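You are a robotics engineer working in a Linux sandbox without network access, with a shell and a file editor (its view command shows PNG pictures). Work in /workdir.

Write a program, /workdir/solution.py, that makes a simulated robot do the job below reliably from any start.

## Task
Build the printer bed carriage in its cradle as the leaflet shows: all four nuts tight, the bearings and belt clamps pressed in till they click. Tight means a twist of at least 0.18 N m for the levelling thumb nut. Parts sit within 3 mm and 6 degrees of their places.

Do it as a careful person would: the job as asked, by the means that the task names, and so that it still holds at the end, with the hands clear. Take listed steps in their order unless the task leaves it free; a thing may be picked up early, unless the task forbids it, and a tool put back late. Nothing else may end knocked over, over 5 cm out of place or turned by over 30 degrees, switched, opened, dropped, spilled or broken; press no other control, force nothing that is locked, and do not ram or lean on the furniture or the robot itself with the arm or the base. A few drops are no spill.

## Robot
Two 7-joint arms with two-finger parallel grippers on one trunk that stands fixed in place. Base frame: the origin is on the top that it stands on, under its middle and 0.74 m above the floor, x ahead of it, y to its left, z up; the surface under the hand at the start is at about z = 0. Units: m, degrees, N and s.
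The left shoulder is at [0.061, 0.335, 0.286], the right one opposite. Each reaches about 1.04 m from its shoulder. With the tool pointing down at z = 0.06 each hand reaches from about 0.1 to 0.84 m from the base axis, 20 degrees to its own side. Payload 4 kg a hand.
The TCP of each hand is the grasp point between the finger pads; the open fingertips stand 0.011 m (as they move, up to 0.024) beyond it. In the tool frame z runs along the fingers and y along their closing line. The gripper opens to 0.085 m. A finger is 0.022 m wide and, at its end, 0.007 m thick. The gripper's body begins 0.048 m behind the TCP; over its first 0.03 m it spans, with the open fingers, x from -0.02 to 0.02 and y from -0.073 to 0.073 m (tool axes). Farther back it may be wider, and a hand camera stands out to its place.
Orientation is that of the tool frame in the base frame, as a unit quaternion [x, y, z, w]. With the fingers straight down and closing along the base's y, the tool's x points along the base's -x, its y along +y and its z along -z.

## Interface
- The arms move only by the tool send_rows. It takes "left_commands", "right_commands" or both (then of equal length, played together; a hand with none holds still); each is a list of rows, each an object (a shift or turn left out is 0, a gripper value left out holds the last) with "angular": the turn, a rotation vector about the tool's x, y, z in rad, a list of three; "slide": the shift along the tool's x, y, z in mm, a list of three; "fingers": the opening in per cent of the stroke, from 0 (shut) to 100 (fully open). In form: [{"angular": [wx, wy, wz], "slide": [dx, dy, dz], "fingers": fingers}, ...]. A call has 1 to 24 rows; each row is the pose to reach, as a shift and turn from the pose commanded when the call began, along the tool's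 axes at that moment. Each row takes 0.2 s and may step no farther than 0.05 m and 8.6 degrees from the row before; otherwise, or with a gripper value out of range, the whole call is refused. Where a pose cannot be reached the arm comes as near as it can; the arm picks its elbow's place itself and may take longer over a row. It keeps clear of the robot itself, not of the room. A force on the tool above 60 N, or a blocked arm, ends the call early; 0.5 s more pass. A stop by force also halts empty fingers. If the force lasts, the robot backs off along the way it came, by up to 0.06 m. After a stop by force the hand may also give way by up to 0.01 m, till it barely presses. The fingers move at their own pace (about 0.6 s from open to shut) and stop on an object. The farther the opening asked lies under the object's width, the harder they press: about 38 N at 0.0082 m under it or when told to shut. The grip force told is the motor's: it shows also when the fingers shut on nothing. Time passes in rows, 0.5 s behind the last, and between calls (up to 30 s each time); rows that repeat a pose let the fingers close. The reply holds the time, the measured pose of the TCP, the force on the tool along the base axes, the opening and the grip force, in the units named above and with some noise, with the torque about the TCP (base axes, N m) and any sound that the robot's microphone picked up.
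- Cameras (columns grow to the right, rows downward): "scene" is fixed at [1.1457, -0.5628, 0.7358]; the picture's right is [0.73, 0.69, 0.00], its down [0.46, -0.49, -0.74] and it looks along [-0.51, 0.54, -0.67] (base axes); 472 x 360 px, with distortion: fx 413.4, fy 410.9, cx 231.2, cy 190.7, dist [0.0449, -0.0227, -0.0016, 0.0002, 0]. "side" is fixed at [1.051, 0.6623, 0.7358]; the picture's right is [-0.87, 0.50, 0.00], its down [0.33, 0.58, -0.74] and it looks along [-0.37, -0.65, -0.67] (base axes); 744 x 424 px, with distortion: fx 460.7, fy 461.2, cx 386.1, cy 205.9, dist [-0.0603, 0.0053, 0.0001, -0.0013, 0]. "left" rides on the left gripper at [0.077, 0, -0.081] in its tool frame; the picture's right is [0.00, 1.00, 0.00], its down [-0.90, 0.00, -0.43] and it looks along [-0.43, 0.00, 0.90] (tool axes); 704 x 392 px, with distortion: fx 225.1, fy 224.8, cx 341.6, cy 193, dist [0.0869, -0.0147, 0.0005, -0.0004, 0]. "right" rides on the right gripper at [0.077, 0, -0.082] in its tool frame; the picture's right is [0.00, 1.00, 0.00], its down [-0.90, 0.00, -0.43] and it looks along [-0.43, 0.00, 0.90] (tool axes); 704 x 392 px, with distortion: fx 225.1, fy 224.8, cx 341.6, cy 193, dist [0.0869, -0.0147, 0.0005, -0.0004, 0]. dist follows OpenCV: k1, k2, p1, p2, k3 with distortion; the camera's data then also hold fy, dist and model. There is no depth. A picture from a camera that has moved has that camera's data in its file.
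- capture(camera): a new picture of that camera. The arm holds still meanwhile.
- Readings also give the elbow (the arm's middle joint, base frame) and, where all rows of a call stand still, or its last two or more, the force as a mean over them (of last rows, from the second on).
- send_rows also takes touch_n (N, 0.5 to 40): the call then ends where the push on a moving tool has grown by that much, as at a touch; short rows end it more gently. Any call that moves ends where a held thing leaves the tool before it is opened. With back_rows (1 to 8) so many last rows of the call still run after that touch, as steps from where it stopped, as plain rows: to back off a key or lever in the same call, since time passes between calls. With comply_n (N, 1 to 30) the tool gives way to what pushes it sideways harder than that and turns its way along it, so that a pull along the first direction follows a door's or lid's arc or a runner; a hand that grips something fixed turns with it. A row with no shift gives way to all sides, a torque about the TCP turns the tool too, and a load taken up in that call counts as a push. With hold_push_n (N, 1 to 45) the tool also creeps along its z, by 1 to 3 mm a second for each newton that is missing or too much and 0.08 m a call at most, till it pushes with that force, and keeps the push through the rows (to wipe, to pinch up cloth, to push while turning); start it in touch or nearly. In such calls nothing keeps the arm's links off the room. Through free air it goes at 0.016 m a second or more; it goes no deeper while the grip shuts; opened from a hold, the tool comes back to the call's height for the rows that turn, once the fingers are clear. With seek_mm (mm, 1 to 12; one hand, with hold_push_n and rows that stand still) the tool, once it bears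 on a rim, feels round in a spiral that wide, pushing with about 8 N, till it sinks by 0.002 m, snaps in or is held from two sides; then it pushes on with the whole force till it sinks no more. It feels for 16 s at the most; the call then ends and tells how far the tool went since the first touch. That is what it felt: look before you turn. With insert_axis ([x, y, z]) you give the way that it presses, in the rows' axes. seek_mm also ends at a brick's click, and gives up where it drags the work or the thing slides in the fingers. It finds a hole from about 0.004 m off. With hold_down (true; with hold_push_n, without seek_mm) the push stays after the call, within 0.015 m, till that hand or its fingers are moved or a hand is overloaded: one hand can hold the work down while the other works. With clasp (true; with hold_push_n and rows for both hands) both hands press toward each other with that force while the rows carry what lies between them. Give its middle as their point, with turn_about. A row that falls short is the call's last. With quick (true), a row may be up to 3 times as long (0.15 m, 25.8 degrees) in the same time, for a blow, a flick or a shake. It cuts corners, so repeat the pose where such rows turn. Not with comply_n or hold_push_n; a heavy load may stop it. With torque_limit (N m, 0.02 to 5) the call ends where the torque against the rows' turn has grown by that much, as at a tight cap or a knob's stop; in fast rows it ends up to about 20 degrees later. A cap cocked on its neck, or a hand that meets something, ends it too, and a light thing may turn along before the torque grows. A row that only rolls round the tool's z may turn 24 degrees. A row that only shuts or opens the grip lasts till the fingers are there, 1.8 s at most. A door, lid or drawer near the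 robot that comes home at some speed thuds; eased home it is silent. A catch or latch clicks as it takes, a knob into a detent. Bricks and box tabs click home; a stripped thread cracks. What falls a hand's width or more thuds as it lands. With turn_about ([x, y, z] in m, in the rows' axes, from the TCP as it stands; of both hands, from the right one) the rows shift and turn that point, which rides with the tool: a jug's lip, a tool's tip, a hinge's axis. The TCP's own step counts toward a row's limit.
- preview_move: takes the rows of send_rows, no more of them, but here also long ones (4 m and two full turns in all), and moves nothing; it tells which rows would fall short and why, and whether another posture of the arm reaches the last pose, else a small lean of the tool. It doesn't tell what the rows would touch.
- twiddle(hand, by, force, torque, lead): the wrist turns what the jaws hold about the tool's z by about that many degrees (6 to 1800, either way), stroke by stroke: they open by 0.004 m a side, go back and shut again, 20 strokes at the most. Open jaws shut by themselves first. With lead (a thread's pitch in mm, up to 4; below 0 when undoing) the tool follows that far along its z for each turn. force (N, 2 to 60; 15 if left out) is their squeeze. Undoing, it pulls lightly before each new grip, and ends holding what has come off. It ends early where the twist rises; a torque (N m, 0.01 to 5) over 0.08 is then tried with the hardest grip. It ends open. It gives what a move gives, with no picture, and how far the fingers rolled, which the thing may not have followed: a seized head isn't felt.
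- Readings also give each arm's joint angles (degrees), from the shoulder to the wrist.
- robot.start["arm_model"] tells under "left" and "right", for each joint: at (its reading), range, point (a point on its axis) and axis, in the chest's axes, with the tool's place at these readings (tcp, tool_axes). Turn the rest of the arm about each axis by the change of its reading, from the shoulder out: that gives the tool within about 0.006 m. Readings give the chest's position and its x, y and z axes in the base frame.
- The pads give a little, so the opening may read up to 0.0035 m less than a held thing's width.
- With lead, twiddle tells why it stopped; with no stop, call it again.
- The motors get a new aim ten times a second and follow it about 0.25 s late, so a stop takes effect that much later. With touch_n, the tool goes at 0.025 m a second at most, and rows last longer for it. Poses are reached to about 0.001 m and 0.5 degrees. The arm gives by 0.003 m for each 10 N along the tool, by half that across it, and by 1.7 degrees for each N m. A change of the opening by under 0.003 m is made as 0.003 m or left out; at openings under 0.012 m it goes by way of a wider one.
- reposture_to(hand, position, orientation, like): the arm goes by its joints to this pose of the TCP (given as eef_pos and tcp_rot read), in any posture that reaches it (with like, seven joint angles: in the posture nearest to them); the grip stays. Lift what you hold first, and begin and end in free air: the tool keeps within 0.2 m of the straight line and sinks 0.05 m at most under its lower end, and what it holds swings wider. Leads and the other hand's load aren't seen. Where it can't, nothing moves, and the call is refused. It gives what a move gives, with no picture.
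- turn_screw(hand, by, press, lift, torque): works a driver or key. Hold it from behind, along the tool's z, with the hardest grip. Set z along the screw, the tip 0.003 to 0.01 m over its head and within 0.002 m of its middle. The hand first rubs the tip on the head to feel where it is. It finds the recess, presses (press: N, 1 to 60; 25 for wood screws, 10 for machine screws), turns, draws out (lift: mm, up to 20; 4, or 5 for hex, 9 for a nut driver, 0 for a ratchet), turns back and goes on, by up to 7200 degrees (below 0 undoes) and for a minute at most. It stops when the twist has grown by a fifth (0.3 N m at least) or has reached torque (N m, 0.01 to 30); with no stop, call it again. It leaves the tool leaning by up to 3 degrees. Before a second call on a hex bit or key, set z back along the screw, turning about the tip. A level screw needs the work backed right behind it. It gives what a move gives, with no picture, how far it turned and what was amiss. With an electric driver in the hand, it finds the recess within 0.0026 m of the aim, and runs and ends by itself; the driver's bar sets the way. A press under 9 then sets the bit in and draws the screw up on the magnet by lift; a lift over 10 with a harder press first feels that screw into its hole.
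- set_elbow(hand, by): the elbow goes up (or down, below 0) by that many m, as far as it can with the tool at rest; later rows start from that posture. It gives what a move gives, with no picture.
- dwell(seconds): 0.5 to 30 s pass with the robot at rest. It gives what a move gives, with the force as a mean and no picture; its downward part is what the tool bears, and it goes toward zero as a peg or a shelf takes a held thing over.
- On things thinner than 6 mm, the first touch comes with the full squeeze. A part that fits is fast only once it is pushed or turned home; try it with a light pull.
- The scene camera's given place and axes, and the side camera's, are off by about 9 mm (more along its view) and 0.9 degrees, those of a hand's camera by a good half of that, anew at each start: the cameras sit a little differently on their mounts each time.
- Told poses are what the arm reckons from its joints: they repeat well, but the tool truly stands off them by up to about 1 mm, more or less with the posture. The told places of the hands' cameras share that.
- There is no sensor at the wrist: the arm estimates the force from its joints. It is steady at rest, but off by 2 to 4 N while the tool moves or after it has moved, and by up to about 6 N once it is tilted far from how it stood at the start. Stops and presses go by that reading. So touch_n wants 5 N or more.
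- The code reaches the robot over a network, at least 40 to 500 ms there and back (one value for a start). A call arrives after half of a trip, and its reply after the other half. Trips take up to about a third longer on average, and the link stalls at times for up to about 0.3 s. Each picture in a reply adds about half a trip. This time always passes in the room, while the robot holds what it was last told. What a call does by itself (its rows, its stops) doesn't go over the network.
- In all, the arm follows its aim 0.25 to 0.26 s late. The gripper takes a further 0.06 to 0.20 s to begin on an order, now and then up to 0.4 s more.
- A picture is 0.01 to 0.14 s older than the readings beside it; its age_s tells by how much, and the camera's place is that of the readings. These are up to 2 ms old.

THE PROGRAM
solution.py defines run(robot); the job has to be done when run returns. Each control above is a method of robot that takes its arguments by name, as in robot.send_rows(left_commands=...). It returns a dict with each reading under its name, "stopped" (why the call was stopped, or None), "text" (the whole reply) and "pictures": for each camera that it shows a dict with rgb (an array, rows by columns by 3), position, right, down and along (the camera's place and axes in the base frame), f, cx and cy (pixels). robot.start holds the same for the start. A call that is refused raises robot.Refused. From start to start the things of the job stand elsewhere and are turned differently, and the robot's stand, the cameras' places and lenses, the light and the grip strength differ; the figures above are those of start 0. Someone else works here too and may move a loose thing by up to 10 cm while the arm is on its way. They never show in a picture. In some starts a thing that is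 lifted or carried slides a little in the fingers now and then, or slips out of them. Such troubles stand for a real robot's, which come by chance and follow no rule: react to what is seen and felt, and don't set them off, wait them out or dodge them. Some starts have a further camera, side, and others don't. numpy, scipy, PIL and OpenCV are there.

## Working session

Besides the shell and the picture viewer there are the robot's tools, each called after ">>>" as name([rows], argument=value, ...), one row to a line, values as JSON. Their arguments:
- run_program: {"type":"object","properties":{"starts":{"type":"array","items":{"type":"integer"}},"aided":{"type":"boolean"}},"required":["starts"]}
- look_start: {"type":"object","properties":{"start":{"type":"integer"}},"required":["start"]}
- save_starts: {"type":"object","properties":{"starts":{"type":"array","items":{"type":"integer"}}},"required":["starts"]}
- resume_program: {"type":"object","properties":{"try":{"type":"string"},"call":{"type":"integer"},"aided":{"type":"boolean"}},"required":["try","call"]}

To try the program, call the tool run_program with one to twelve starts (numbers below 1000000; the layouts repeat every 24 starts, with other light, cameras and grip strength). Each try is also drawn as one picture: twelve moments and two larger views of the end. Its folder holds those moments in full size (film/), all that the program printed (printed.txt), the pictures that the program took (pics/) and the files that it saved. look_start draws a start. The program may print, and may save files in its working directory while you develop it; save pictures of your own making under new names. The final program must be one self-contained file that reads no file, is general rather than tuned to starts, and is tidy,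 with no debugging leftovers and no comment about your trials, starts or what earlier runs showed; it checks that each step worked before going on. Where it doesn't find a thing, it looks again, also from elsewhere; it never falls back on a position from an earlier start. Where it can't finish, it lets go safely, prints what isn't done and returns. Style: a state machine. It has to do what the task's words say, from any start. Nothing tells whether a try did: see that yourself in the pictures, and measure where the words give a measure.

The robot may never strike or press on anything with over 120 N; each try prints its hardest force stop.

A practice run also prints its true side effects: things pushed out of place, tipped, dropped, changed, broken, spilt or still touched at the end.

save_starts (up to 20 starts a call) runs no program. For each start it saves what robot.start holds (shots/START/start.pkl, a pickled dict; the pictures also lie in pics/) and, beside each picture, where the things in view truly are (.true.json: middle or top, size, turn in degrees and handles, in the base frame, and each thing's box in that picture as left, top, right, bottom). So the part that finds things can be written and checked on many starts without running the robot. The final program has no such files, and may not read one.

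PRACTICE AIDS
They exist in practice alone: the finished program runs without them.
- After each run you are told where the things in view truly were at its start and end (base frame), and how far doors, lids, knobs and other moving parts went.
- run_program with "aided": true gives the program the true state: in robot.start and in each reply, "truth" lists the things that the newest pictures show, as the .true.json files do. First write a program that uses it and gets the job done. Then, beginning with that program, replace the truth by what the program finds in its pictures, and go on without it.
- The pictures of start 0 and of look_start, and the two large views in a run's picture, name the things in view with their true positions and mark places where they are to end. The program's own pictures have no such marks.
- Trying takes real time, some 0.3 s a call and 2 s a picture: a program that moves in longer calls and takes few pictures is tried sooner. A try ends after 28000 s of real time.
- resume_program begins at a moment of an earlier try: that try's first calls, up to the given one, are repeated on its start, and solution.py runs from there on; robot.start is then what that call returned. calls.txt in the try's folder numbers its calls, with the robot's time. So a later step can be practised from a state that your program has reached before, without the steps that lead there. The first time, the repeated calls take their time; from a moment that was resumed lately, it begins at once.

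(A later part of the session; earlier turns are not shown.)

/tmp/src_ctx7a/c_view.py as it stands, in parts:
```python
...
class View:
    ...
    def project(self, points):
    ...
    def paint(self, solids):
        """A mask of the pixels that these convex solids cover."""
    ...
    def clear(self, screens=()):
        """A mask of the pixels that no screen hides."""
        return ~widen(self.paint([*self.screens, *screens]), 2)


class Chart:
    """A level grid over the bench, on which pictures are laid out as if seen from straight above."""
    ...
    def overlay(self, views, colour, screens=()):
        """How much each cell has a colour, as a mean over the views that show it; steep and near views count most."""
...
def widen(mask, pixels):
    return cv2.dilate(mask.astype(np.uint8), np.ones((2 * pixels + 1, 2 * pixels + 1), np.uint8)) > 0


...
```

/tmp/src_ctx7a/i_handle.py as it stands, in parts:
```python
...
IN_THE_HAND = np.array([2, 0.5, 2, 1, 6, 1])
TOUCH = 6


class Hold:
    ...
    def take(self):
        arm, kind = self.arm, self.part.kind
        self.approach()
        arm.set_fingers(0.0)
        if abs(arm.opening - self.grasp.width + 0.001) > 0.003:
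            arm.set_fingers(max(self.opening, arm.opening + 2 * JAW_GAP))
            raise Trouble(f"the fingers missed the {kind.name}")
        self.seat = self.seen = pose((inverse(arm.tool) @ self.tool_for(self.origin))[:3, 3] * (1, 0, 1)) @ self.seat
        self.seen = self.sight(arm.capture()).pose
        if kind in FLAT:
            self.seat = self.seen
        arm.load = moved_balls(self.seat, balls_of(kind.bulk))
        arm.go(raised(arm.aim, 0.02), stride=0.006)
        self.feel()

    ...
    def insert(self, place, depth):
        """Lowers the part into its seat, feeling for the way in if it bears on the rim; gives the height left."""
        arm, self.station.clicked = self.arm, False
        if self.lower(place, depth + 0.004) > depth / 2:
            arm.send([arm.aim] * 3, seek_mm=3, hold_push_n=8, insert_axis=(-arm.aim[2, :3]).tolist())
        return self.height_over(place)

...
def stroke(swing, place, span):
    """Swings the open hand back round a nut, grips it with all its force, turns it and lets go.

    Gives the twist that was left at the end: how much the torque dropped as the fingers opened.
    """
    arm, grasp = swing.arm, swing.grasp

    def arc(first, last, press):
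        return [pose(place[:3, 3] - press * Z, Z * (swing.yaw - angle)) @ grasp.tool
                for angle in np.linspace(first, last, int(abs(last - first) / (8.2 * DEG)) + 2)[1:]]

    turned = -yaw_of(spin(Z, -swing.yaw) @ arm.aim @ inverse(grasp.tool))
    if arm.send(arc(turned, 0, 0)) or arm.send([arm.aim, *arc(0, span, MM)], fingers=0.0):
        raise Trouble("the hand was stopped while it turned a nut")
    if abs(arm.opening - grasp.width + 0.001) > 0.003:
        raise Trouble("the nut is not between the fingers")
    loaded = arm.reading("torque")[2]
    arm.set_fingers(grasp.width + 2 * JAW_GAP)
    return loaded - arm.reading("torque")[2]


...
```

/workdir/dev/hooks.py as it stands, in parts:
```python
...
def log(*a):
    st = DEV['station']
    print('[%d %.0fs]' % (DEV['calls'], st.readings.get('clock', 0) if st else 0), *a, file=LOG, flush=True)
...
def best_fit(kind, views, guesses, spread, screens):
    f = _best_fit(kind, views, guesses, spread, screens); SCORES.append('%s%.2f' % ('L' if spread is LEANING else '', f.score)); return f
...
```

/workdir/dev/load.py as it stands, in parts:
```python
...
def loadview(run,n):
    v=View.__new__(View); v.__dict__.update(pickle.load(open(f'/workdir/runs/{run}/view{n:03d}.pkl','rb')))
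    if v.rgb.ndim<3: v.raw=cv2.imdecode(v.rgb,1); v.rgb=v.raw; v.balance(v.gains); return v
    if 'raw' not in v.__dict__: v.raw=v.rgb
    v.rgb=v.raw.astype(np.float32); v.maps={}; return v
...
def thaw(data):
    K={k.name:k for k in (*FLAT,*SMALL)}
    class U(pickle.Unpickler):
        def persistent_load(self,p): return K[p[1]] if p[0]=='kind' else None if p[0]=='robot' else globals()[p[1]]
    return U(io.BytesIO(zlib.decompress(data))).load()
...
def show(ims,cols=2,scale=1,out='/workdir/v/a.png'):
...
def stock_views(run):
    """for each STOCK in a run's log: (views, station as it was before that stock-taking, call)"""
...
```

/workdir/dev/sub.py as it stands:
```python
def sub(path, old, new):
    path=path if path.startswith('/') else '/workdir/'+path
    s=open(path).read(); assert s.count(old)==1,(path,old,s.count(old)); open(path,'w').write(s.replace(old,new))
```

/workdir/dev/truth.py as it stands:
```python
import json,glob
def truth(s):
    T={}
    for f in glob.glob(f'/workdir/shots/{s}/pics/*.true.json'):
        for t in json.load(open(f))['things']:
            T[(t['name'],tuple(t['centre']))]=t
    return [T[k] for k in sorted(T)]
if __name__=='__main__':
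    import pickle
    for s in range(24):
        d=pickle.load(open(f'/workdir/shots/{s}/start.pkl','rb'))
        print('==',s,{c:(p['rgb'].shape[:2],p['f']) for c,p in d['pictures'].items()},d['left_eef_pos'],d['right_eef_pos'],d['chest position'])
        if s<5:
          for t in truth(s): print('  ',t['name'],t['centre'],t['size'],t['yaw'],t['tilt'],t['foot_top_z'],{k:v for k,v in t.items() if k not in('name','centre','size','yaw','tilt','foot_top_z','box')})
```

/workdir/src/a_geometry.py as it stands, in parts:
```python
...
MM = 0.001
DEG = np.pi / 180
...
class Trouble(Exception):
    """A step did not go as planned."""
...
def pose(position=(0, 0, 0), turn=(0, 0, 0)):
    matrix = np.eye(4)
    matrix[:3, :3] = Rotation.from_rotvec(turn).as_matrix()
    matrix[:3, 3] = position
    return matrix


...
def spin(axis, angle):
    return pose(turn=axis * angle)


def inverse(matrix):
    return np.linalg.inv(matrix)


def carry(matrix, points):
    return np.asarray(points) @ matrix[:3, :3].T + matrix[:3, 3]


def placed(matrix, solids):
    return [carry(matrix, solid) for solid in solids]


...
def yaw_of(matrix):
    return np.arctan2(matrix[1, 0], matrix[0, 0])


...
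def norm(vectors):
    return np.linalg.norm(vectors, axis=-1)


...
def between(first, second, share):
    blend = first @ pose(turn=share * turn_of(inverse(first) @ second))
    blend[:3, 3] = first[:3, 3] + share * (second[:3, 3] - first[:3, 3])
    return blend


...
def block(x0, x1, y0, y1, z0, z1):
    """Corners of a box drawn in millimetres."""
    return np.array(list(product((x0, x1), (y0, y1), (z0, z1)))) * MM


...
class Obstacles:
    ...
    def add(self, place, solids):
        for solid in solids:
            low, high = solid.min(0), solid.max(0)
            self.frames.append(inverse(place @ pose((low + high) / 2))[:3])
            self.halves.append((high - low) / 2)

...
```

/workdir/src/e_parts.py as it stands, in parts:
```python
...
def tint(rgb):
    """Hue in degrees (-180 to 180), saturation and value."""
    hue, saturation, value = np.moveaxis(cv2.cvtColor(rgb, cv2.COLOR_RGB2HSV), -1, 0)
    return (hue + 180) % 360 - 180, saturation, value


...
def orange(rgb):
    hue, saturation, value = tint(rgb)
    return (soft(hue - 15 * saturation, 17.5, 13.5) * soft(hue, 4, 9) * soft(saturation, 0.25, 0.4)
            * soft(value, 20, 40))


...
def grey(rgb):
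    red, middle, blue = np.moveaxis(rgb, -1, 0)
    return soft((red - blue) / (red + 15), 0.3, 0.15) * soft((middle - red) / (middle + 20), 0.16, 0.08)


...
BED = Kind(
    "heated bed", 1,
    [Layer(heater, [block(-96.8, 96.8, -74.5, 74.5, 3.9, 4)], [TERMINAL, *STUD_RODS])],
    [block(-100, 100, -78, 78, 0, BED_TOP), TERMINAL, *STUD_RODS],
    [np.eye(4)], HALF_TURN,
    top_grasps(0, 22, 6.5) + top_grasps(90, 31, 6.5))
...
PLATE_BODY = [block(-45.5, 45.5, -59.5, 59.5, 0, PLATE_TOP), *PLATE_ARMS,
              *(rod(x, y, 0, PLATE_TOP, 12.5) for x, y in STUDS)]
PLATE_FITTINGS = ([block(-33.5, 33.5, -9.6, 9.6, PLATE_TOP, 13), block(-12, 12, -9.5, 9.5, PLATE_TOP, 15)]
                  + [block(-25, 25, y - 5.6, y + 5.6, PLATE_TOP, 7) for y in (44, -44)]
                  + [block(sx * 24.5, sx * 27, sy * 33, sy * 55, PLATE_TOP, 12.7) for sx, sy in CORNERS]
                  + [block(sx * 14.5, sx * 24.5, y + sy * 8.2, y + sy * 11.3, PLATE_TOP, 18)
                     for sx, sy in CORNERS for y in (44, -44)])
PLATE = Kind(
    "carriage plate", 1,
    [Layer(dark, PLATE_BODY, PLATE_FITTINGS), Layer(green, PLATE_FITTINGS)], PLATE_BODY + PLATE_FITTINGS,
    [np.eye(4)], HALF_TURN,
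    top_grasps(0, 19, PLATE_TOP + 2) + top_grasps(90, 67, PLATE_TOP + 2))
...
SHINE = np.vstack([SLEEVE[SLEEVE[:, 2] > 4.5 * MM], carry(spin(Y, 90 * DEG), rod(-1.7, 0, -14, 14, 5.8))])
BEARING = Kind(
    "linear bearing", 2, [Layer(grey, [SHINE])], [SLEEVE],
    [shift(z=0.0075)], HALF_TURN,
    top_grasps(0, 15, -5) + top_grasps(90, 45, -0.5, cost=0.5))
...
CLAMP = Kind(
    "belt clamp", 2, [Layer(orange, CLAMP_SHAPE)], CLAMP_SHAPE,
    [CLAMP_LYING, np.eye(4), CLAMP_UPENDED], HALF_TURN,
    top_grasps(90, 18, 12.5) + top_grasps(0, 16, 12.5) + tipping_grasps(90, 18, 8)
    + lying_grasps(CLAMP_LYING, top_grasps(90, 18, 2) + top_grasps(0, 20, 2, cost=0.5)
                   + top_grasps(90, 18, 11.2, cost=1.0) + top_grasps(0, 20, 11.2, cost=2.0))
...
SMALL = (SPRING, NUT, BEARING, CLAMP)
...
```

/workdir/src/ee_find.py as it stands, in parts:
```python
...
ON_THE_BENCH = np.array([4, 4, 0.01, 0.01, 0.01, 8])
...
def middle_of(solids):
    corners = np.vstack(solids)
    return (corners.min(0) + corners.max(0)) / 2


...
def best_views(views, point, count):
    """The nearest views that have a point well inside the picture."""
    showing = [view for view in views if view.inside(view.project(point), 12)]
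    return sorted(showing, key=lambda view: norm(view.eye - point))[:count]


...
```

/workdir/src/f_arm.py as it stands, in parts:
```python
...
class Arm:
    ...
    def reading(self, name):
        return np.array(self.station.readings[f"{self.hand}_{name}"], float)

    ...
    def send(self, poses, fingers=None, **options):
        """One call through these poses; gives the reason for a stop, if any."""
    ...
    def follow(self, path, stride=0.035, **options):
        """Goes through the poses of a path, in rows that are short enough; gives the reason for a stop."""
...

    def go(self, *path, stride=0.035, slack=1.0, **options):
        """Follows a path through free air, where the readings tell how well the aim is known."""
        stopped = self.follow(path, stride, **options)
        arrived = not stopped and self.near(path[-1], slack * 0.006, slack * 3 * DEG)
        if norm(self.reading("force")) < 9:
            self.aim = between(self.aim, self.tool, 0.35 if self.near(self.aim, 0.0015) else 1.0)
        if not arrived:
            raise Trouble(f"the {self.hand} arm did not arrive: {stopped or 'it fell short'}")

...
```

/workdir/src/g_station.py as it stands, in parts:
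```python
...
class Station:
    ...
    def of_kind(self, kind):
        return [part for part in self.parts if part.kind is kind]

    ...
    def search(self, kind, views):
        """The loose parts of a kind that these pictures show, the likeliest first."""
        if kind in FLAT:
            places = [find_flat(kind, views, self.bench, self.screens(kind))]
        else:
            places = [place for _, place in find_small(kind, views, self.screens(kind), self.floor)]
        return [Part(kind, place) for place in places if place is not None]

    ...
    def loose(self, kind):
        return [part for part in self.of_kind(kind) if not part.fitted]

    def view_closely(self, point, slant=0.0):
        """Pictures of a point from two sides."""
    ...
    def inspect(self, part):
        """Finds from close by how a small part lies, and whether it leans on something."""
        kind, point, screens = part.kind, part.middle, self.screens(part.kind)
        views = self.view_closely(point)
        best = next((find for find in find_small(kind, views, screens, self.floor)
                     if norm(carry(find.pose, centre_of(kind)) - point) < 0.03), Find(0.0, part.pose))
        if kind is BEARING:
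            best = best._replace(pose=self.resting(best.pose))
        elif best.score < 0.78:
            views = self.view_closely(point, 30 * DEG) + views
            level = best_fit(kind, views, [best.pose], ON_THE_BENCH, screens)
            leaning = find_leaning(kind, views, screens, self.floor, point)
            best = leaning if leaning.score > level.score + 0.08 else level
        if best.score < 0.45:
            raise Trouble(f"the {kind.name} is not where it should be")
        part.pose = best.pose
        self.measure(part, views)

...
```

```bash
cd /workdir && grep -n "TROUBLE\|INJECTED\|PLAN\|INSPECT\|STOCK\|TRUE" runs/028_start101/log.txt | tail -22 | cut -c1-250; python3 - <<'E'
import glob,re,collections,numpy as np
D=collections.defaultdict(list)
for f in glob.glob('/workdir/runs/02[3578]*/log.txt'):
    w=None
    for l in open(f):
        m=re.search(r'PLAN (.*?) (left|right) w(\d+)',l)
        if m: w=(m.group(1),int(m.group(3))); continue
        m=re.search(r'send_rows \w+ 1 .* w([\d.]+) g(\d+)',l)
        if w and m and int(m.group(2))>15: D[w].append(float(m.group(1))); w=None
for k in sorted(D): a=np.array(D[k]); print(k,len(a),np.sort(a)[:6],np.median(a),np.sort(a)[-6:])
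E
```

```text
1681:[1593 3772s] STOCK res(554,-242,6/0) cla(399,-584,10/0)
1682:[1593 3772s] TRUE  bea(696,-30,48/1) bea(784,-31,48/90) bed(740,-30,27/0) car(310,370,45/0) car(310,610,45/0) cla(718,-53,50/145) cla(740,-54,47/0) lea(390,-72,133/0) nut(676,-115,43/0) nut(678,55,43/0) nut(802,-116,43/0) nut(804,54,43/0) pan(61
1689:[1598 3789s] INSPECT belt clamp  tilt 0 level True mid [ 399.06 -583.67   10.  ] truth ([0.718, -0.053, 0.05], 89.0, 145)
1690:[1598 3789s] TROUBLE no camera can be brought close
1709:[1619 3840s] STOCK res(555,-242,6/0)
1710:[1619 3840s] TRUE  bea(696,-30,48/1) bea(784,-31,48/90) bed(740,-30,27/0) car(310,370,45/0) car(310,610,45/0) cla(718,-53,50/145) cla(740,-54,47/0) lea(390,-72,133/0) nut(676,-115,43/0) nut(678,55,43/0) nut(802,-116,43/0) nut(804,54,43/0) pla(74
1742:[1658 3934s] STOCK res(554,-242,6/0) cla(398,-584,10/0)
1743:[1658 3934s] TRUE  bea(696,-30,48/1) bea(784,-31,48/90) bed(740,-30,27/0) car(310,370,45/0) car(310,610,45/0) cla(718,-53,50/145) cla(740,-54,47/0) lea(390,-72,133/0) nut(676,-115,43/0) nut(678,55,43/0) nut(802,-116,43/0) nut(804,54,43/0) pan(61
1750:[1663 3952s] INSPECT belt clamp  tilt 0 level True mid [ 398.07 -583.85   10.  ] truth ([0.718, -0.053, 0.05], 89.0, 145)
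1751:[1663 3952s] TROUBLE no camera can be brought close
1769:[1683 4001s] STOCK res(554,-242,6/0)
1770:[1683 4001s] TRUE  bea(696,-30,48/1) bea(784,-31,48/90) bed(740,-30,27/0) car(310,370,45/0) car(310,610,45/0) cla(718,-53,50/145) cla(740,-54,47/0) lea(390,-72,133/0) nut(676,-115,43/0) nut(678,55,43/0) nut(802,-116,43/0) nut(804,54,43/0) pla(74
1801:[1721 4093s] STOCK res(554,-242,6/0) cla(398,-583,10/0)
1802:[1721 4093s] TRUE  bea(696,-30,48/1) bea(784,-31,48/90) bed(740,-30,27/0) car(310,370,45/0) car(310,610,45/0) cla(718,-53,50/145) cla(740,-54,47/0) lea(390,-72,133/0) nut(676,-115,43/0) nut(678,55,43/0) nut(802,-116,43/0) nut(804,54,43/0) pan(61
1809:[1726 4111s] INSPECT belt clamp  tilt 0 level True mid [ 398.47 -582.99   10.  ] truth ([0.718, -0.053, 0.05], 89.0, 145)
1810:[1726 4111s] TROUBLE no camera can be brought close
1829:[1747 4162s] STOCK res(554,-242,6/0)
1830:[1747 4162s] TRUE  bea(696,-30,48/1) bea(784,-31,48/90) bed(740,-30,27/0) car(310,370,45/0) car(310,610,45/0) cla(718,-53,50/145) cla(740,-54,47/0) lea(390,-72,133/0) nut(676,-115,43/0) nut(678,55,43/0) nut(802,-116,43/0) nut(804,54,43/0) pla(74
1862:[1786 4258s] STOCK res(554,-242,6/0) cla(398,-584,10/0)
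1863:[1786 4258s] TRUE  bea(696,-30,48/1) bea(784,-31,48/90) bed(740,-30,27/0) car(310,370,45/0) car(310,610,45/0) cla(718,-53,50/145) cla(740,-54,47/0) lea(390,-72,133/0) nut(676,-115,43/0) nut(678,55,43/0) nut(802,-116,43/0) nut(804,54,43/0) pan(61
1870:[1791 4276s] INSPECT belt clamp  tilt 0 level True mid [ 398.32 -584.08   10.  ] truth ([0.718, -0.053, 0.05], 89.0, 145)
1871:[1791 4276s] TROUBLE no camera can be brought close
('belt clamp', 16) 24 [11.9 11.9 11.9 11.9 12.  15.8] 16.0 [16.1 16.1 16.1 16.1 16.1 18. ]
('belt clamp', 18) 115 [ 0.  13.9 13.9 15.9 15.9 17.8] 18.0 [18.1 18.2 18.2 18.4 18.4 18.5]
('belt clamp', 20) 5 [11.6 20.3 20.3 20.3 20.5] 20.3 [11.6 20.3 20.3 20.3 20.5]
('carriage plate', 19) 8 [18.7 18.7 18.8 18.9 19.2 19.2] 19.049999999999997 [18.8 18.9 19.2 19.2 19.2 19.2]
('carriage plate', 67) 42 [67.1 67.1 67.1 67.1 67.2 67.2] 67.2 [67.3 67.3 67.3 67.3 67.3 67.3]
('heated bed', 22) 12 [21.8 21.9 22.  22.  22.  22. ] 22.0 [22.  22.1 22.1 22.1 22.1 22.1]
('heated bed', 31) 45 [31.8 31.8 31.8 31.9 31.9 31.9] 32.0 [32.  32.  32.1 32.1 32.1 32.1]
('levelling spring', 12) 214 [ 0.   0.  11.5 11.5 11.5 11.5] 12.0 [12.2 12.2 12.2 12.2 12.2 12.2]
('linear bearing', 15) 64 [14.7 14.7 14.7 14.7 14.7 14.7] 14.9 [15.3 15.3 15.3 15.3 15.3 15.4]
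('linear bearing', 45) 28 [44.7 44.7 44.8 44.8 44.8 44.8] 45.1 [45.2 45.3 45.3 45.3 45.3 45.5]
('thumb nut', 31) 186 [ 0.   0.  29.9 29.9 30.  30. ] 30.5 [30.9 30.9 30.9 30.9 30.9 30.9]
```

```bash
cd /workdir/dev && cat nat.py; python3 nat.py | cut -c1-220
```

```text
import glob,sys,re
for d in sorted(glob.glob('/workdir/runs/0[23]*'),key=lambda d:(d.split('/')[-1][:3],int(d.split('start')[1]))):
    try: L=open(d+'/log.txt').read().split('\n')
    except Exception: continue
    out=[]; n=0; t0=0; carried=0; inj=False
    for i,l in enumerate(L):
        m=re.match(r'\[(\d+) (\d+)s\]',l)
        if not m: continue
        t=int(m.group(2))
        if ' PLAN ' in l: kind=l.split('PLAN ')[1].split(' right')[0].split(' left')[0].split()[-1]; w=re.search(r' (w\d+) lean (\S+)',l).groups(); first=True; n+=1
        if ' sight ' in l and first: t0=t; first=False
        if 'TROUBLE' in l and ('left the tool' in l or 'slipped' in l): out.append('%s#%d %s/%s +%ds'%(kind,n,*w,t-t0))
    g=max([int(m) for l in L for m in re.findall(r' g(\d+) ',l)] or [0])
    print(d.split('/')[-1],'g',g,'moves',n,' | '.join(out))
020_start1 g 38 moves 14 
020_start2 g 40 moves 19 
020_start3 g 38 moves 6 
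020_start4 g 37 moves 12 
020_start5 g 29 moves 13 
020_start6 g 28 moves 7 
020_start7 g 35 moves 16 
020_start8 g 36 moves 18 
021_start5 g 28 moves 2 
022_start5 g 28 moves 2 
023_start9 g 36 moves 24 
023_start10 g 30 moves 18 
023_start11 g 35 moves 20 
023_start12 g 34 moves 19 
023_start13 g 35 moves 20 spring#3 w12/0 +5s
023_start14 g 38 moves 21 spring#4 w12/15 +8s
023_start15 g 38 moves 22 
023_start16 g 28 moves 19 
023_start17 g 43 moves 17 
023_start18 g 38 moves 17 
025_start19 g 30 moves 12 
025_start20 g 39 moves 11 
025_start21 g 46 moves 11 
025_start22 g 44 moves 10 
025_start23 g 39 moves 9 
025_start24 g 38 moves 10 
025_start31 g 44 moves 18 
025_start33 g 27 moves 12 spring#5 w12/15 +8s
026_start25 g 38 moves 11 
026_start27 g 34 moves 15 nut#12 w31/0 +5s
026_start29 g 41 moves 11 bed#2 w31/15 +9s
026_start37 g 32 moves 14 
026_start39 g 32 moves 11 
026_start42 g 41 moves 14 plate#7 w67/15 +2s
026_start46 g 40 moves 10 
026_start55 g 34 moves 14 
026_start57 g 38 moves 24 
026_start58 g 45 moves 22 
027_start65 g 34 moves 17 
027_start66 g 39 moves 21 bed#1 w31/23 +5s | bed#2 w31/11 +5s | bearing#15 w45/-30 +5s
027_start68 g 35 moves 19 
027_start70 g 37 moves 17 
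027_start71 g 39 moves 20 bed#1 w31/0 +2s | bearing#13 w15/-8 +6s
027_start73 g 28 moves 18 
027_start76 g 33 moves 17 
027_start79 g 41 moves 22 bearing#16 w15/-8 +5s
027_start80 g 40 moves 18 
027_start81 g 38 moves 21 bed#1 w22/7 +4s | nut#11 w31/0 +4s
027_start84 g 30 moves 20 
027_start86 g 35 moves 19 spring#2 w12/0 +1s
028_start96 g 39 moves 30 bed#1 w31/15 +2s | spring#6 w12/-40 +3s
028_start98 g 41 moves 14 spring#4 w12/0 +4s
028_start99 g 30 moves 16 
028_start101 g 35 moves 22 
028_start102 g 30 moves 17 bearing#1 w15/7 +4s | spring#7 w12/30 +4s | nut#14 w31/15 +6s
028_start106 g 28 moves 30 nut#19 w31/-45 +8s
028_start107 g 35 moves 18 
028_start109 g 45 moves 29 
028_start111 g 40 moves 21 spring#4 w12/8 +4s | spring#8 w12/23 +4s
028_start112 g 40 moves 7 
028_start115 g 45 moves 18 
028_start117 g 44 moves 14 spring#4 w12/0 +3s
```

```bash
cd /workdir/dev && cat > /tmp/f1.py <<'E'
import sys; sys.path.insert(0,'/workdir/dev')
from load import *
ims=[]
for run,call,pt in (('028_start106',1733,(0.359,-0.658,0.01)),('028_start101',1593,(0.399,-0.584,0.01))):
    for vs,st,c in stock_views(run):
        if c==call:
            near=best_views(vs,np.array(pt),2)
            for v in near:
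                im=v.raw.copy(); p=v.project(np.array(pt)); cv2.circle(im,tuple(p.astype(int)),18,(0,255,255),1); ims.append(im)
            break
show(ims,2,0.9)
E
python3 /tmp/f1.py
```

```text
(no output)
```

View /workdir/v/a.png

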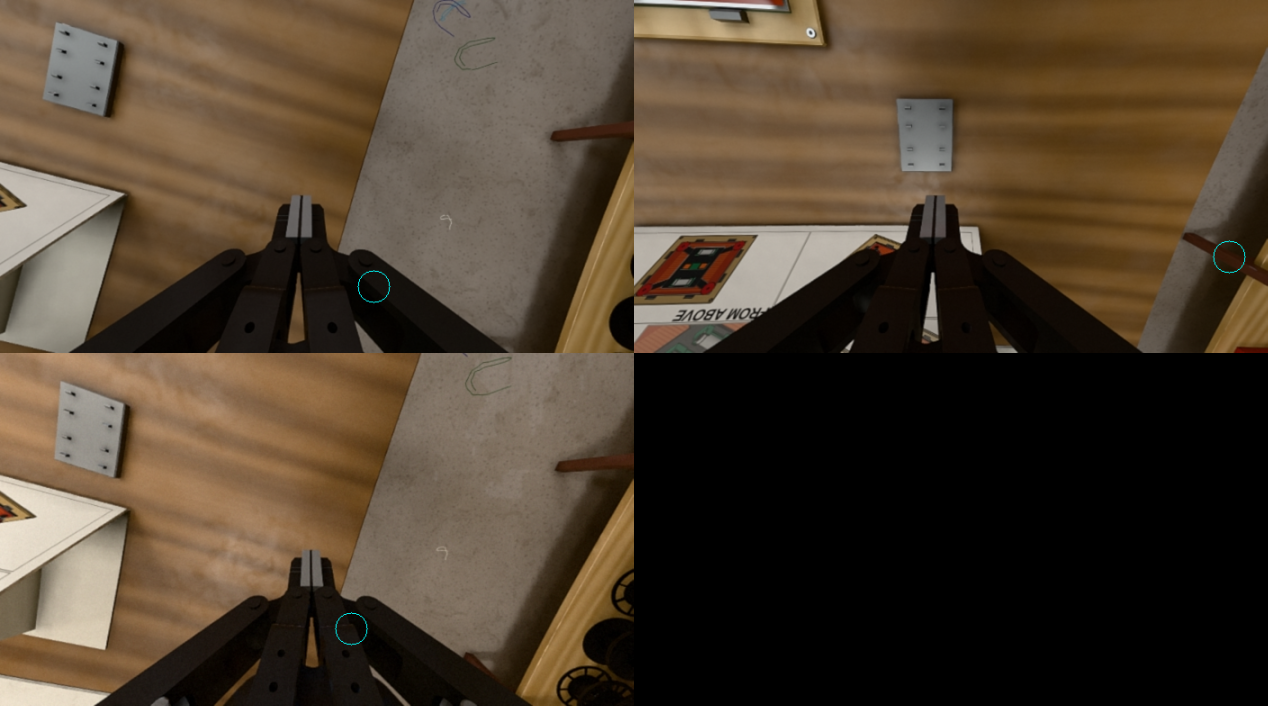

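```bash
cd /workdir && cat dev/sub.py && python3 - <<'E'
import sys; sys.path.insert(0,'dev')
from sub import sub
sub('src/f_arm.py','''    def go(self, *path, stride=0.035, slack=1.0, **options):
        """Follows a path through free air, where the readings tell how well the aim is known."""
        stopped = self.follow(path, stride, **options)
        arrived = not stopped and self.near(path[-1], slack * 0.006, slack * 3 * DEG)
        if norm(self.reading("force")) < 9:
            self.aim = between(self.aim, self.tool, 0.35 if self.near(self.aim, 0.0015) else 1.0)
        if not arrived:''','''    def reckon(self):
        """Corrects the aim by the readings if the hand is free; after a push the aim is not well known."""
        if norm(self.reading("force")) < 9:
            self.aim = between(self.aim, self.tool, 0.35 if self.near(self.aim, 0.0015) else 1.0)

    def go(self, *path, stride=0.035, slack=1.0, **options):
        """Follows a path through free air."""
        stopped = self.follow(path, stride, **options)
        arrived = not stopped and self.near(path[-1], slack * 0.006, slack * 3 * DEG)
        self.reckon()
        if not arrived:''')
sub('src/i_handle.py','''    turned = -yaw_of(spin(Z, -swing.yaw) @ arm.aim @ inverse(grasp.tool))
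    if arm.send(arc(turned, 0, 0)) or arm.send([arm.aim, *arc(0, span, MM)], fingers=0.0):
        raise Trouble("the hand was stopped while it turned a nut")
    if abs(arm.opening - grasp.width + 0.001) > 0.003:''','''    back = arc(-yaw_of(spin(Z, -swing.yaw) @ arm.aim @ inverse(grasp.tool)), 0, 0)
    stopped = arm.send(back)
    if not stopped and not arm.near(back[-1], 0.002):
        arm.reckon()
        arm.go(back[-1])
    if stopped or arm.send([arm.aim, *arc(0, span, MM)], fingers=0.0):
        raise Trouble("the hand was stopped while it turned a nut")
    if abs(arm.opening - grasp.width) > WIDTH_PLAY:''')
sub('src/i_handle.py','''        if abs(arm.opening - self.grasp.width + 0.001) > 0.003:''','''        if abs(arm.opening - self.grasp.width) > WIDTH_PLAY:''')
sub('src/i_handle.py','''TOUCH = 6
''','''TOUCH = 6
WIDTH_PLAY = 0.003
''')
sub('src/g_station.py','''        elif best.score < 0.78:
            views = self.view_closely(point, 30 * DEG) + views
            level = best_fit(kind, views, [best.pose], ON_THE_BENCH, screens)''','''        elif best.score < 0.78 or (kind is CLAMP and abs(best.pose[2, 2]) > 0.9):
            views = self.view_closely(point, 30 * DEG) + views
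            middle = middle_of(kind.bulk)
            upside_down = best.pose @ pose(middle, X * np.pi) @ pose(-middle)
            level = best_fit(kind, views, [best.pose, upside_down], ON_THE_BENCH, screens)''')
sub('src/g_station.py','''        """Finds from close by how a small part lies, and whether it leans on something."""''','''        """Finds from close by how a small part lies, and whether it leans on something.

        Slanted views settle a doubt, and tell which end of a standing clamp is up.
        """''')
E
for r in 107 111 112 115 117 101 106 102 99; do echo == $r; grep -n "INJECTED\|left the tool;" runs/028_start$r/log.txt | grep -v send_rows | tail -1 | cut -c1-200;  grep " TRUE " runs/028_start$r/log.txt | tail -1 | cut -c1-330; done
```

```text
def sub(path, old, new):
    path=path if path.startswith('/') else '/workdir/'+path
    s=open(path).read(); assert s.count(old)==1,(path,old,s.count(old)); open(path,'w').write(s.replace(old,new))
== 107
1228:[1138 2394s] INJECTED DROP linear bearing [674.2  62.  106.2] in cradle frame [ -7.92  15.82 106.2 ]
[1451 3042s] TRUE  bea(645,71,48/112) bea(664,49,45/98) bed(690,70,27/0) car(260,470,45/0) car(260,710,45/0) cla(569,41,8/90) cla(578,103,8/90) lea(293,77,133/0) nut(626,-14,43/0) nut(628,156,43/0) nut(752,-16,43/0) nut(754,154,43/0) pan(568,876,80/0) pla(689,70,42/0) res(505,-145,6/0) spr(627,-14,23/0) spr(627,155,23/0) spr(751
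== 111
1474:[1373 3180s] INJECTED DROP linear bearing [728.5   6.   99.7] in cradle frame [-13.98 -38.62  99.7 ]
[1710 3978s] TRUE  bea(646,21,48/1) bea(668,-77,21/140) bed(690,20,27/0) car(260,420,45/0) car(260,660,45/0) cla(436,265,8/90) cla(477,68,8/90) lea(300,4,133/0) nut(626,-65,43/0) nut(628,105,43/0) nut(752,-66,43/0) nut(754,104,43/0) pan(568,826,80/0) pla(690,21,42/0) res(505,-195,6/0) spr(626,-64,23/0) spr(627,106,23/0) spr(752,
== 112
315:[289 543s] INJECTED DROP thumb nut [673.8 -59.7  98. ] in cradle frame [-29.45 -33.9   98.  ]
[436 881s] TRUE  bea(420,-415,8/0) bea(472,48,8/0) bed(640,-30,27/0) car(210,370,45/0) car(210,610,45/0) cla(430,255,8/90) cla(436,-68,8/90) lea(241,6,133/0) nut(442,337,7/0) nut(501,423,7/0) nut(570,394,7/0) nut(646,-12,54/17) pla(641,-30,42/0) res(455,-245,6/0) spr(578,-114,23/0) spr(578,56,23/0) spr(704,-115,23/0) spr(704,56,
== 115
1250:[1160 2652s] INJECTED DROP linear bearing [714.2 -71.5  92.7] in cradle frame [  9.23 -23.93  92.7 ]
[1473 3371s] TRUE  bea(646,-79,48/102) bea(703,-43,21/12) bed(690,-80,27/0) car(260,320,45/0) car(260,560,45/0) cla(517,174,8/90) cla(568,113,8/90) lea(303,11,133/0) nut(626,-164,43/0) nut(628,6,43/0) nut(752,-166,43/0) nut(754,4,43/0) pan(568,726,80/0) pla(690,-80,42/0) res(495,-293,6/0) spr(627,-165,23/0) spr(629,5,23/0) spr(7
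== 117
700:[647 1320s] INJECTED DROP thumb nut [626.   96.3  84.8] in cradle frame [76.51 62.7  84.8 ]
[1326 2812s] TRUE  bea(428,-341,8/0) bea(676,-226,8/0) bed(690,20,27/0) car(260,420,45/0) car(260,660,45/0) cla(616,474,8/90) cla(629,342,8/90) lea(319,49,133/0) nut(628,74,20/180) nut(628,106,43/0) nut(752,-66,43/0) nut(754,104,43/0) pan(568,826,80/0) pla(691,20,42/0) res(505,-195,6/0) spr(626,-64,23/0) spr(628,106,23/0) spr(75
== 101
1427:[1333 3139s] INJECTED DROP belt clamp [700.5 -80.4  92.5] in cradle frame [-51.11  39.03  92.5 ]
[1786 4258s] TRUE  bea(696,-30,48/1) bea(784,-31,48/90) bed(740,-30,27/0) car(310,370,45/0) car(310,610,45/0) cla(718,-53,50/145) cla(740,-54,47/0) lea(390,-72,133/0) nut(676,-115,43/0) nut(678,55,43/0) nut(802,-116,43/0) nut(804,54,43/0) pan(618,776,80/0) pla(740,-31,42/0) res(554,-243,6/0) spr(677,-114,23/0) spr(677,55,23/0) s
== 106
1527:[1417 2951s] INJECTED DROP belt clamp [510.7 238.1  67.4] in cradle frame [318.65 179.82  67.4 ]
[2068 4365s] TRUE  bea(647,-81,48/1) bea(735,-81,48/0) bed(691,-80,27/0) car(260,320,45/0) car(260,560,45/0) cla(666,-137,21/90) cla(691,-104,47/0) lea(294,-149,133/0) nut(628,-165,43/0) nut(628,5,43/0) nut(754,-165,43/0) nut(754,5,43/0) pan(568,726,80/0) pla(691,-81,42/0) res(505,-295,6/0) spr(628,-165,23/0) spr(628,5,23/0) spr
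== 102
907:[842 1767s] TROUBLE the left arm did not arrive: stopped in row 18 (left hand): the held thing left the tool; the commanded pose is now the measured one
[1400 2922s] TRUE  bea(450,39,8/126) bea(477,-25,8/0) bed(690,20,27/0) car(260,420,45/0) car(260,660,45/0) cla(476,217,8/90) cla(515,347,8/90) lea(303,6,133/0) nut(628,106,43/0) nut(752,-66,43/0) nut(754,104,43/0) nut(2062,1154,-725/90) pan(568,826,80/0) pla(691,20,42/0) res(500,-195,6/0) spr(627,-65,23/0) spr(628,105,23/0) spr(
== 99
1114:[1047 2418s] INJECTED DROP linear bearing [652.5 -89.2  94.8] in cradle frame [-59.2   36.94  94.8 ]
[1443 3330s] TRUE  bea(-511,587,-732/98) bea(735,-31,48/23) bed(690,-30,27/0) car(260,370,45/0) car(260,610,45/0) cla(447,347,8/90) cla(515,218,8/90) lea(292,-27,133/0) nut(626,-115,43/0) nut(628,55,43/0) nut(752,-116,43/0) nut(754,54,43/0) pan(568,776,80/0) pla(691,-31,42/0) res(505,-245,6/0) spr(627,-115,23/0) spr(629,56,23/0)
```

```bash
cd /workdir/dev && cat > /tmp/f2.py <<'E'
import sys; sys.path.insert(0,'/workdir/dev')
from load import *
ims=[]
CASES=(('028_start107',1138,(664,49,45)),('028_start111',1373,(668,-77,21)),('028_start112',289,(646,-12,54)),('028_start115',1160,(703,-43,21)),('028_start117',647,(628,74,20)),('028_start101',1333,(718,-53,50)),('028_start106',1730,(666,-137,21)))
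for run,call,pt in CASES:
    pt=np.array(pt)*1e-3; k=0; vv=[]
    for vs,st,c in stock_views(run):
        if c>=call:
            vv+=vs; k+=1
            if k==2: break
    near=best_views(vv,pt,2)
    for v in near:
        p=v.project(pt); x,y=np.clip(p,(70,55),v.size-(70,55)).astype(int)
        ims.append(v.raw[y-55:y+55,x-70:x+70])
show(ims,4,2.4)
E
python3 /tmp/f2.py; sed -n 895,910p ../runs/028_start102/log.txt | cut -c1-200
```

```text
[831 1751s] PLAN thumb nut left w31 lean 15 15 from [726.73 227.44  28.16] to [751.07 106.26  69.66] goal 0 cost 2.3 0.2s
[832 1752s] send_rows left 1  [694.9 196.6  63.3] F [ 1.1 -1.1  0.3] T [0.28 0.15 0.1 ] w39.1 g0  
[833 1754s] send_rows left 6  [723.4 221.5  74.5] F [ 1.3 -0.7  2.1] T [0.11 0.2  0.17] w39.1 g0  
[835 1755s] view 114 left
[835 1755s] measure thumb nut sup 0.98 n 53 moved (0.2 -0.5 -0.0 | -0.0 0.0 -0.0) mid [728.38 229.51   6.5 ] yaw 60.2 truth ([0.728, 0.23, 0.007], -101.0, 0)
[836 1757s] send_rows left 7 {'touch_n': 12} [726.6 227.   39.7] F [ 0.5 -2.3  0.7] T [0.51 0.03 0.15] w39.1 g0  
[837 1759s] send_rows left 6 {'touch_n': 6} [726.8 227.   27.8] F [ 2.  -1.1 -0.7] T [0.35 0.24 0.23] w39.1 g0  
[838 1760s] send_rows left 1  [726.8 226.9  27.9] F [ 2.1 -1.3 -0.5] T [0.38 0.25 0.24] w30.7 g29  
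[840 1761s] view 115 left
[840 1761s] sight thumb nut sup 0.98 n 46 slip (-1.3 0.2 2.0 | -0.3 -1.3 -0.1) true-seat (array([-0.31,  0.33,  0.5 ]), 1)
[841 1763s] send_rows left 4  [726.6 226.9  48.7] F [ 0.9 -0.8 -0.6] T [0.29 0.13 0.  ] w30.7 g29  
[842 1767s] send_rows left 24  [737.2 155.1  76.5] F [ 2.  -0.2  0.6] T [0.06 0.22 0.08] w0.0 g21 stopped in row 18 (left hand): the held thing left the tool; the commanded pose is now the measured on
[842 1767s] TROUBLE the left arm did not arrive: stopped in row 18 (left hand): the held thing left the tool; the commanded pose is now the measured one
[842 1767s] STATE recover thumb nut
[843 1768s] send_rows left 1  [737.3 155.5  76.4] F [2.  0.4 0.3] T [-0.03  0.23  0.06] w38.9 g0  
[844 1770s] send_rows left 7  [734.2 155.2 122.8] F [2.8 0.  0.5] T [ 0.07  0.42 -0.05] w38.9 g0  
```

View /workdir/v/a.png

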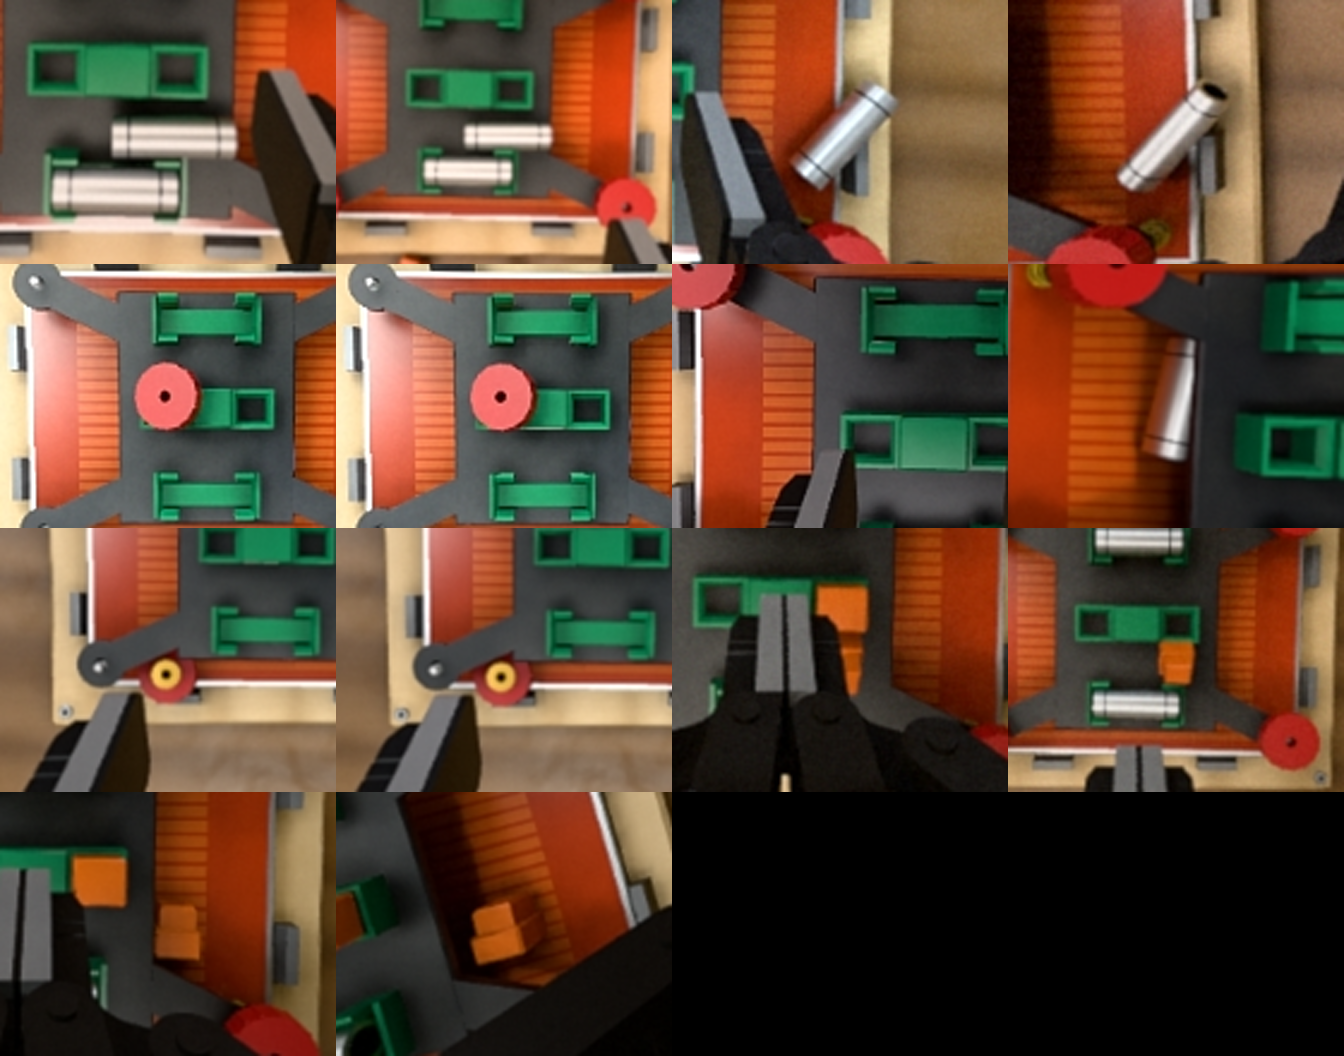

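```bash
cd /workdir/dev && cat > /tmp/f3.py <<'E'
import sys; sys.path.insert(0,'/workdir/dev')
from load import *
def er(m,k=2): return ~widen(~m,k)
for d in sorted(glob.glob('/workdir/runs/027*'))+sorted(glob.glob('/workdir/runs/023*')):
    run=d.split('/')[-1]; n=len(glob.glob(d+'/view*.pkl'))
    H=[];C=[];P=[];B=[]
    for i in range(max(n-32,20),n+1,1):
        v=loadview(run,i); st=thaw(v.state)
        if not st.of_kind(PLATE) or not st.of_kind(PLATE)[0].fitted: continue
        hue,sat,val=tint(cv2.GaussianBlur(v.rgb,(0,0),0.8)); rel=v.rgb[...,0]/np.percentile(v.rgb[::4,::4,0],75)
        bed=st.of_kind(BED)[0]; pl=st.of_kind(PLATE)[0]; clear=v.clear()
        oth=[s for p in st.parts if p.kind in SMALL for s in p.solids]
        m=er(v.paint(placed(bed.pose,[block(-70,70,-55,55,3.9,4)]))&clear&~v.paint(pl.solids+oth),3)
        H.append(np.column_stack([hue[m],sat[m],rel[m]]))
        m=er(v.paint(placed(pl.pose,PLATE_BODY[:5]))&clear&~v.paint(placed(pl.pose,PLATE_FITTINGS)+oth),3); P.append(rel[m])
        for p in st.of_kind(CLAMP):
            m=er(v.paint(p.solids)&clear,2)&(orange(v.rgb)>0.5); C.append(np.column_stack([hue[m],sat[m],rel[m]]))
        for p in st.loose(BEARING):
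            m=er(v.paint(placed(p.pose,[SHINE]))&clear,1)&(grey(v.rgb)>0.5); B.append(rel[m])
    if not H: continue
    H=np.vstack(H);C=np.vstack(C);P=np.concatenate(P);B=np.concatenate(B+[[1]])
    f=lambda a,q: ' '.join('%.2f'%x if abs(x)<3 else '%.1f'%x for x in np.percentile(a,q))
    print(run[4:],'heater hue',f(H[:,0],[50,90,99]),'sat',f(H[:,1],[10,50]),'| clamp hue',f(C[:,0],[5,25,50,95]),'sat',f(C[:,1],[10,50]),'| plate',f(P,[50,90,99]),'| bearing',f(B,[10,25,50]))
E
python3 /tmp/f3.py
```

```text
start65 heater hue 19.2 23.1 27.7 sat 0.52 0.94 | clamp hue 18.4 20.9 23.1 26.0 sat 0.67 0.86 | plate 0.40 0.54 0.67 | bearing 0.58 0.76 1.10
start66 heater hue 18.1 22.0 26.1 sat 0.31 0.96 | clamp hue 19.1 21.0 22.3 25.5 sat 0.76 0.92 | plate 0.28 0.57 0.64 | bearing 0.57 0.79 1.04
start68 heater hue 18.8 22.9 27.9 sat 0.45 0.93 | clamp hue 16.5 19.5 22.3 25.7 sat 0.57 0.86 | plate 0.37 0.60 0.76 | bearing 0.71 0.87 1.15
start70 heater hue 19.3 23.4 30.1 sat 0.68 0.95 | clamp hue 17.8 19.8 22.8 26.0 sat 0.66 0.88 | plate 0.47 0.65 0.78 | bearing 0.51 0.73 0.96
start71 heater hue 19.3 23.0 24.6 sat 0.34 0.87 | clamp hue 17.4 19.0 22.3 26.0 sat 0.47 0.81 | plate 0.37 0.57 0.75 | bearing 0.44 0.68 1.01
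start73 heater hue 20.0 23.2 25.2 sat 0.43 0.94 | clamp hue 18.0 19.8 22.5 26.0 sat 0.62 0.83 | plate 0.44 0.58 0.71 | bearing 0.70 0.87 1.27
start76 heater hue 17.2 22.3 23.8 sat 0.34 0.96 | clamp hue 20.1 22.9 23.9 26.0 sat 0.82 0.97 | plate 0.27 0.48 0.67 | bearing 0.53 0.75 1.11
start79 heater hue 21.3 24.6 33.1 sat 0.58 0.96 | clamp hue 17.5 21.1 22.7 25.8 sat 0.71 0.92 | plate 0.45 0.59 0.73 | bearing 0.68 0.85 1.14
start80 heater hue 19.0 22.3 23.8 sat 0.79 0.95 | clamp hue 17.0 21.1 22.5 25.8 sat 0.63 0.85 | plate 0.33 0.52 0.66 | bearing 0.75 0.92 1.29
start81 heater hue 20.8 24.2 24.8 sat 0.91 0.98 | clamp hue 16.2 21.4 23.6 26.0 sat 0.70 0.90 | plate 0.28 0.50 0.64 | bearing 0.63 0.85 1.16
start84 heater hue 20.3 23.9 28.0 sat 0.79 0.98 | clamp hue 15.8 20.0 22.7 25.7 sat 0.66 0.91 | plate 0.24 0.46 0.62 | bearing 0.63 0.83 1.11
start86 heater hue 20.4 23.5 26.1 sat 0.74 0.97 | clamp hue 20.1 21.9 23.8 26.3 sat 0.74 0.88 | plate 0.26 0.55 0.76 | bearing 0.60 0.66 0.72
start10 heater hue 20.7 24.1 33.2 sat 0.54 0.93 | clamp hue 17.2 19.1 21.6 26.6 sat 0.51 0.75 | plate 0.41 0.64 0.77 | bearing 0.70 0.86 1.08
start11 heater hue 18.1 21.8 23.1 sat 0.65 0.94 | clamp hue 16.5 21.1 23.0 25.2 sat 0.71 0.94 | plate 0.25 0.44 0.59 | bearing 0.30 0.64 0.92
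start12 heater hue 19.5 23.5 24.3 sat 0.64 0.97 | clamp hue 18.0 21.1 22.6 25.5 sat 0.70 0.88 | plate 0.31 0.52 0.65 | bearing 0.67 0.81 1.15
start13 heater hue 17.3 21.4 35.4 sat 0.56 0.94 | clamp hue 15.8 19.0 21.8 24.3 sat 0.64 0.91 | plate 0.27 0.53 0.65 | bearing 0.44 0.69 1.00
start14 heater hue 18.2 22.9 25.5 sat 0.39 0.95 | clamp hue 17.5 21.9 23.4 25.7 sat 0.79 0.91 | plate 0.41 0.58 0.74 | bearing 0.55 0.72 0.99
start15 heater hue 16.7 21.4 23.0 sat 0.52 0.97 | clamp hue 18.0 21.4 23.4 25.8 sat 0.72 0.92 | plate 0.28 0.55 0.70 | bearing 0.60 0.69 1.07
start16 heater hue 19.8 23.1 26.7 sat 0.48 0.95 | clamp hue 18.4 22.2 23.9 26.1 sat 0.75 0.93 | plate 0.34 0.51 0.65 | bearing 0.64 0.86 1.16
start17 heater hue 18.4 22.2 25.5 sat 0.36 0.91 | clamp hue 16.0 19.0 21.8 25.7 sat 0.41 0.83 | plate 0.39 0.64 0.81 | bearing 0.60 0.78 1.13
start18 heater hue 20.4 23.3 27.2 sat 0.55 0.95 | clamp hue 19.5 22.2 23.6 25.9 sat 0.73 0.92 | plate 0.36 0.52 0.71 | bearing 0.63 0.77 1.02
start9 heater hue 19.0 40.9 154.7 sat 0.04 0.97 | clamp hue 18.4 21.6 23.0 25.8 sat 0.77 0.88 | plate 0.32 1.07 1.62 | bearing 1.00 1.00 1.00
```

```bash
cd /workdir/dev && cat reg.sh t_reg.py; cat > /tmp/f4.py <<'E'
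import sys; sys.path.insert(0,'/workdir/dev')
from load import *
ims=[]; seen=set()
for d in sorted(glob.glob('/workdir/runs/02[03578]_*')):
    run=d.split('/')[-1]; s=int(run.split('start')[1])%24
    if s in seen: continue
    try: vs,st,c=next(stock_views(run))
    except Exception as e: continue
    seen.add(s)
    ch=Chart((0,0),np.array([0.42,0.8]),0.005,0.0); ch.points=carry(st.bench,ch.points)
    im=np.dstack([ch.overlay(vs,(lambda k:(lambda rgb:rgb[...,k]))(k)) for k in range(3)]).clip(0,255).astype(np.uint8)[::-1,::-1].copy()
    f=lambda x,y:(int((0.8-y)/0.005),int((0.42-x)/0.005))
    cv2.rectangle(im,f(-.37,-.62),f(.21,.64),(0,255,255),1); cv2.rectangle(im,f(-.28,-.42),f(.10,.42),(0,255,0),1); cv2.putText(im,str(s),(2,14),0,0.5,(255,255,255))
    ims.append((s,im))
show([i for _,i in sorted(ims,key=lambda x:x[0])],4,1)
E
python3 /tmp/f4.py
```

```text
#!/bin/bash
cd /workdir/dev; (python3 t_reg.py "$1" 0 > /tmp/r0 2>&1 & python3 t_reg.py "$1" 1 > /tmp/r1 2>&1; wait); sort /tmp/r0 /tmp/r1 | awk 'NF>5 {print; next} {n++; if ($5>m) m=$5} END {print n, "clean, worst", m}' | cut -c1-220
"""redo every stock-taking of some runs with the present code; prints misses and false finds"""
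from load import *
def check(vs,st,tag,kinds):
    st.parts=[p for p in st.parts if p.fitted]
    if st.leaflet is None: st.leaflet=find_leaflet(vs,st.bench)
    st.take_stock(vs); out=[]; errs=[]
    for k in kinds:
        true={}
        for v in vs:
            for t in v.truth or []:
                if k.name in t['name']: true[tuple(np.round(np.array(t['centre'])/0.004))]=t
        true=[t for t in true.values() if not any(norm(p.middle-t['centre'])<0.008 for p in st.of_kind(k) if p.fitted)]
        for t in true:
            d=min([norm(p.middle-t['centre']) for p in st.loose(k)] or [9])
            if d>0.006: out.append('%s %s %s/%d'%('MISS' if d>0.02 else 'off%.0f'%(d*1e3),k.name.split()[-1],np.round(np.array(t['centre'])*1e3).astype(int),t['tilt']))
            else: errs.append(d)
        for p in st.loose(k):
            if min([norm(p.middle-t['centre']) for t in true] or [9])>0.02: out.append('EXTRA %s %s'%(k.name.split()[-1],np.round(p.middle*1e3).astype(int)))
    print(tag,'n %d max %.1f'%(len(errs),1e3*max(errs or [0])),'; '.join(out),flush=True)
if __name__=='__main__':
    runs=sorted(glob.glob('/workdir/runs/%s*'%sys.argv[1]))[int(sys.argv[2])::2]
    for run in runs:
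        r=run.split('/')[-1]
        for vs,st,c in stock_views(r): check(vs,st,f'{r}:{c}',(BED,PLATE)+SMALL)
```

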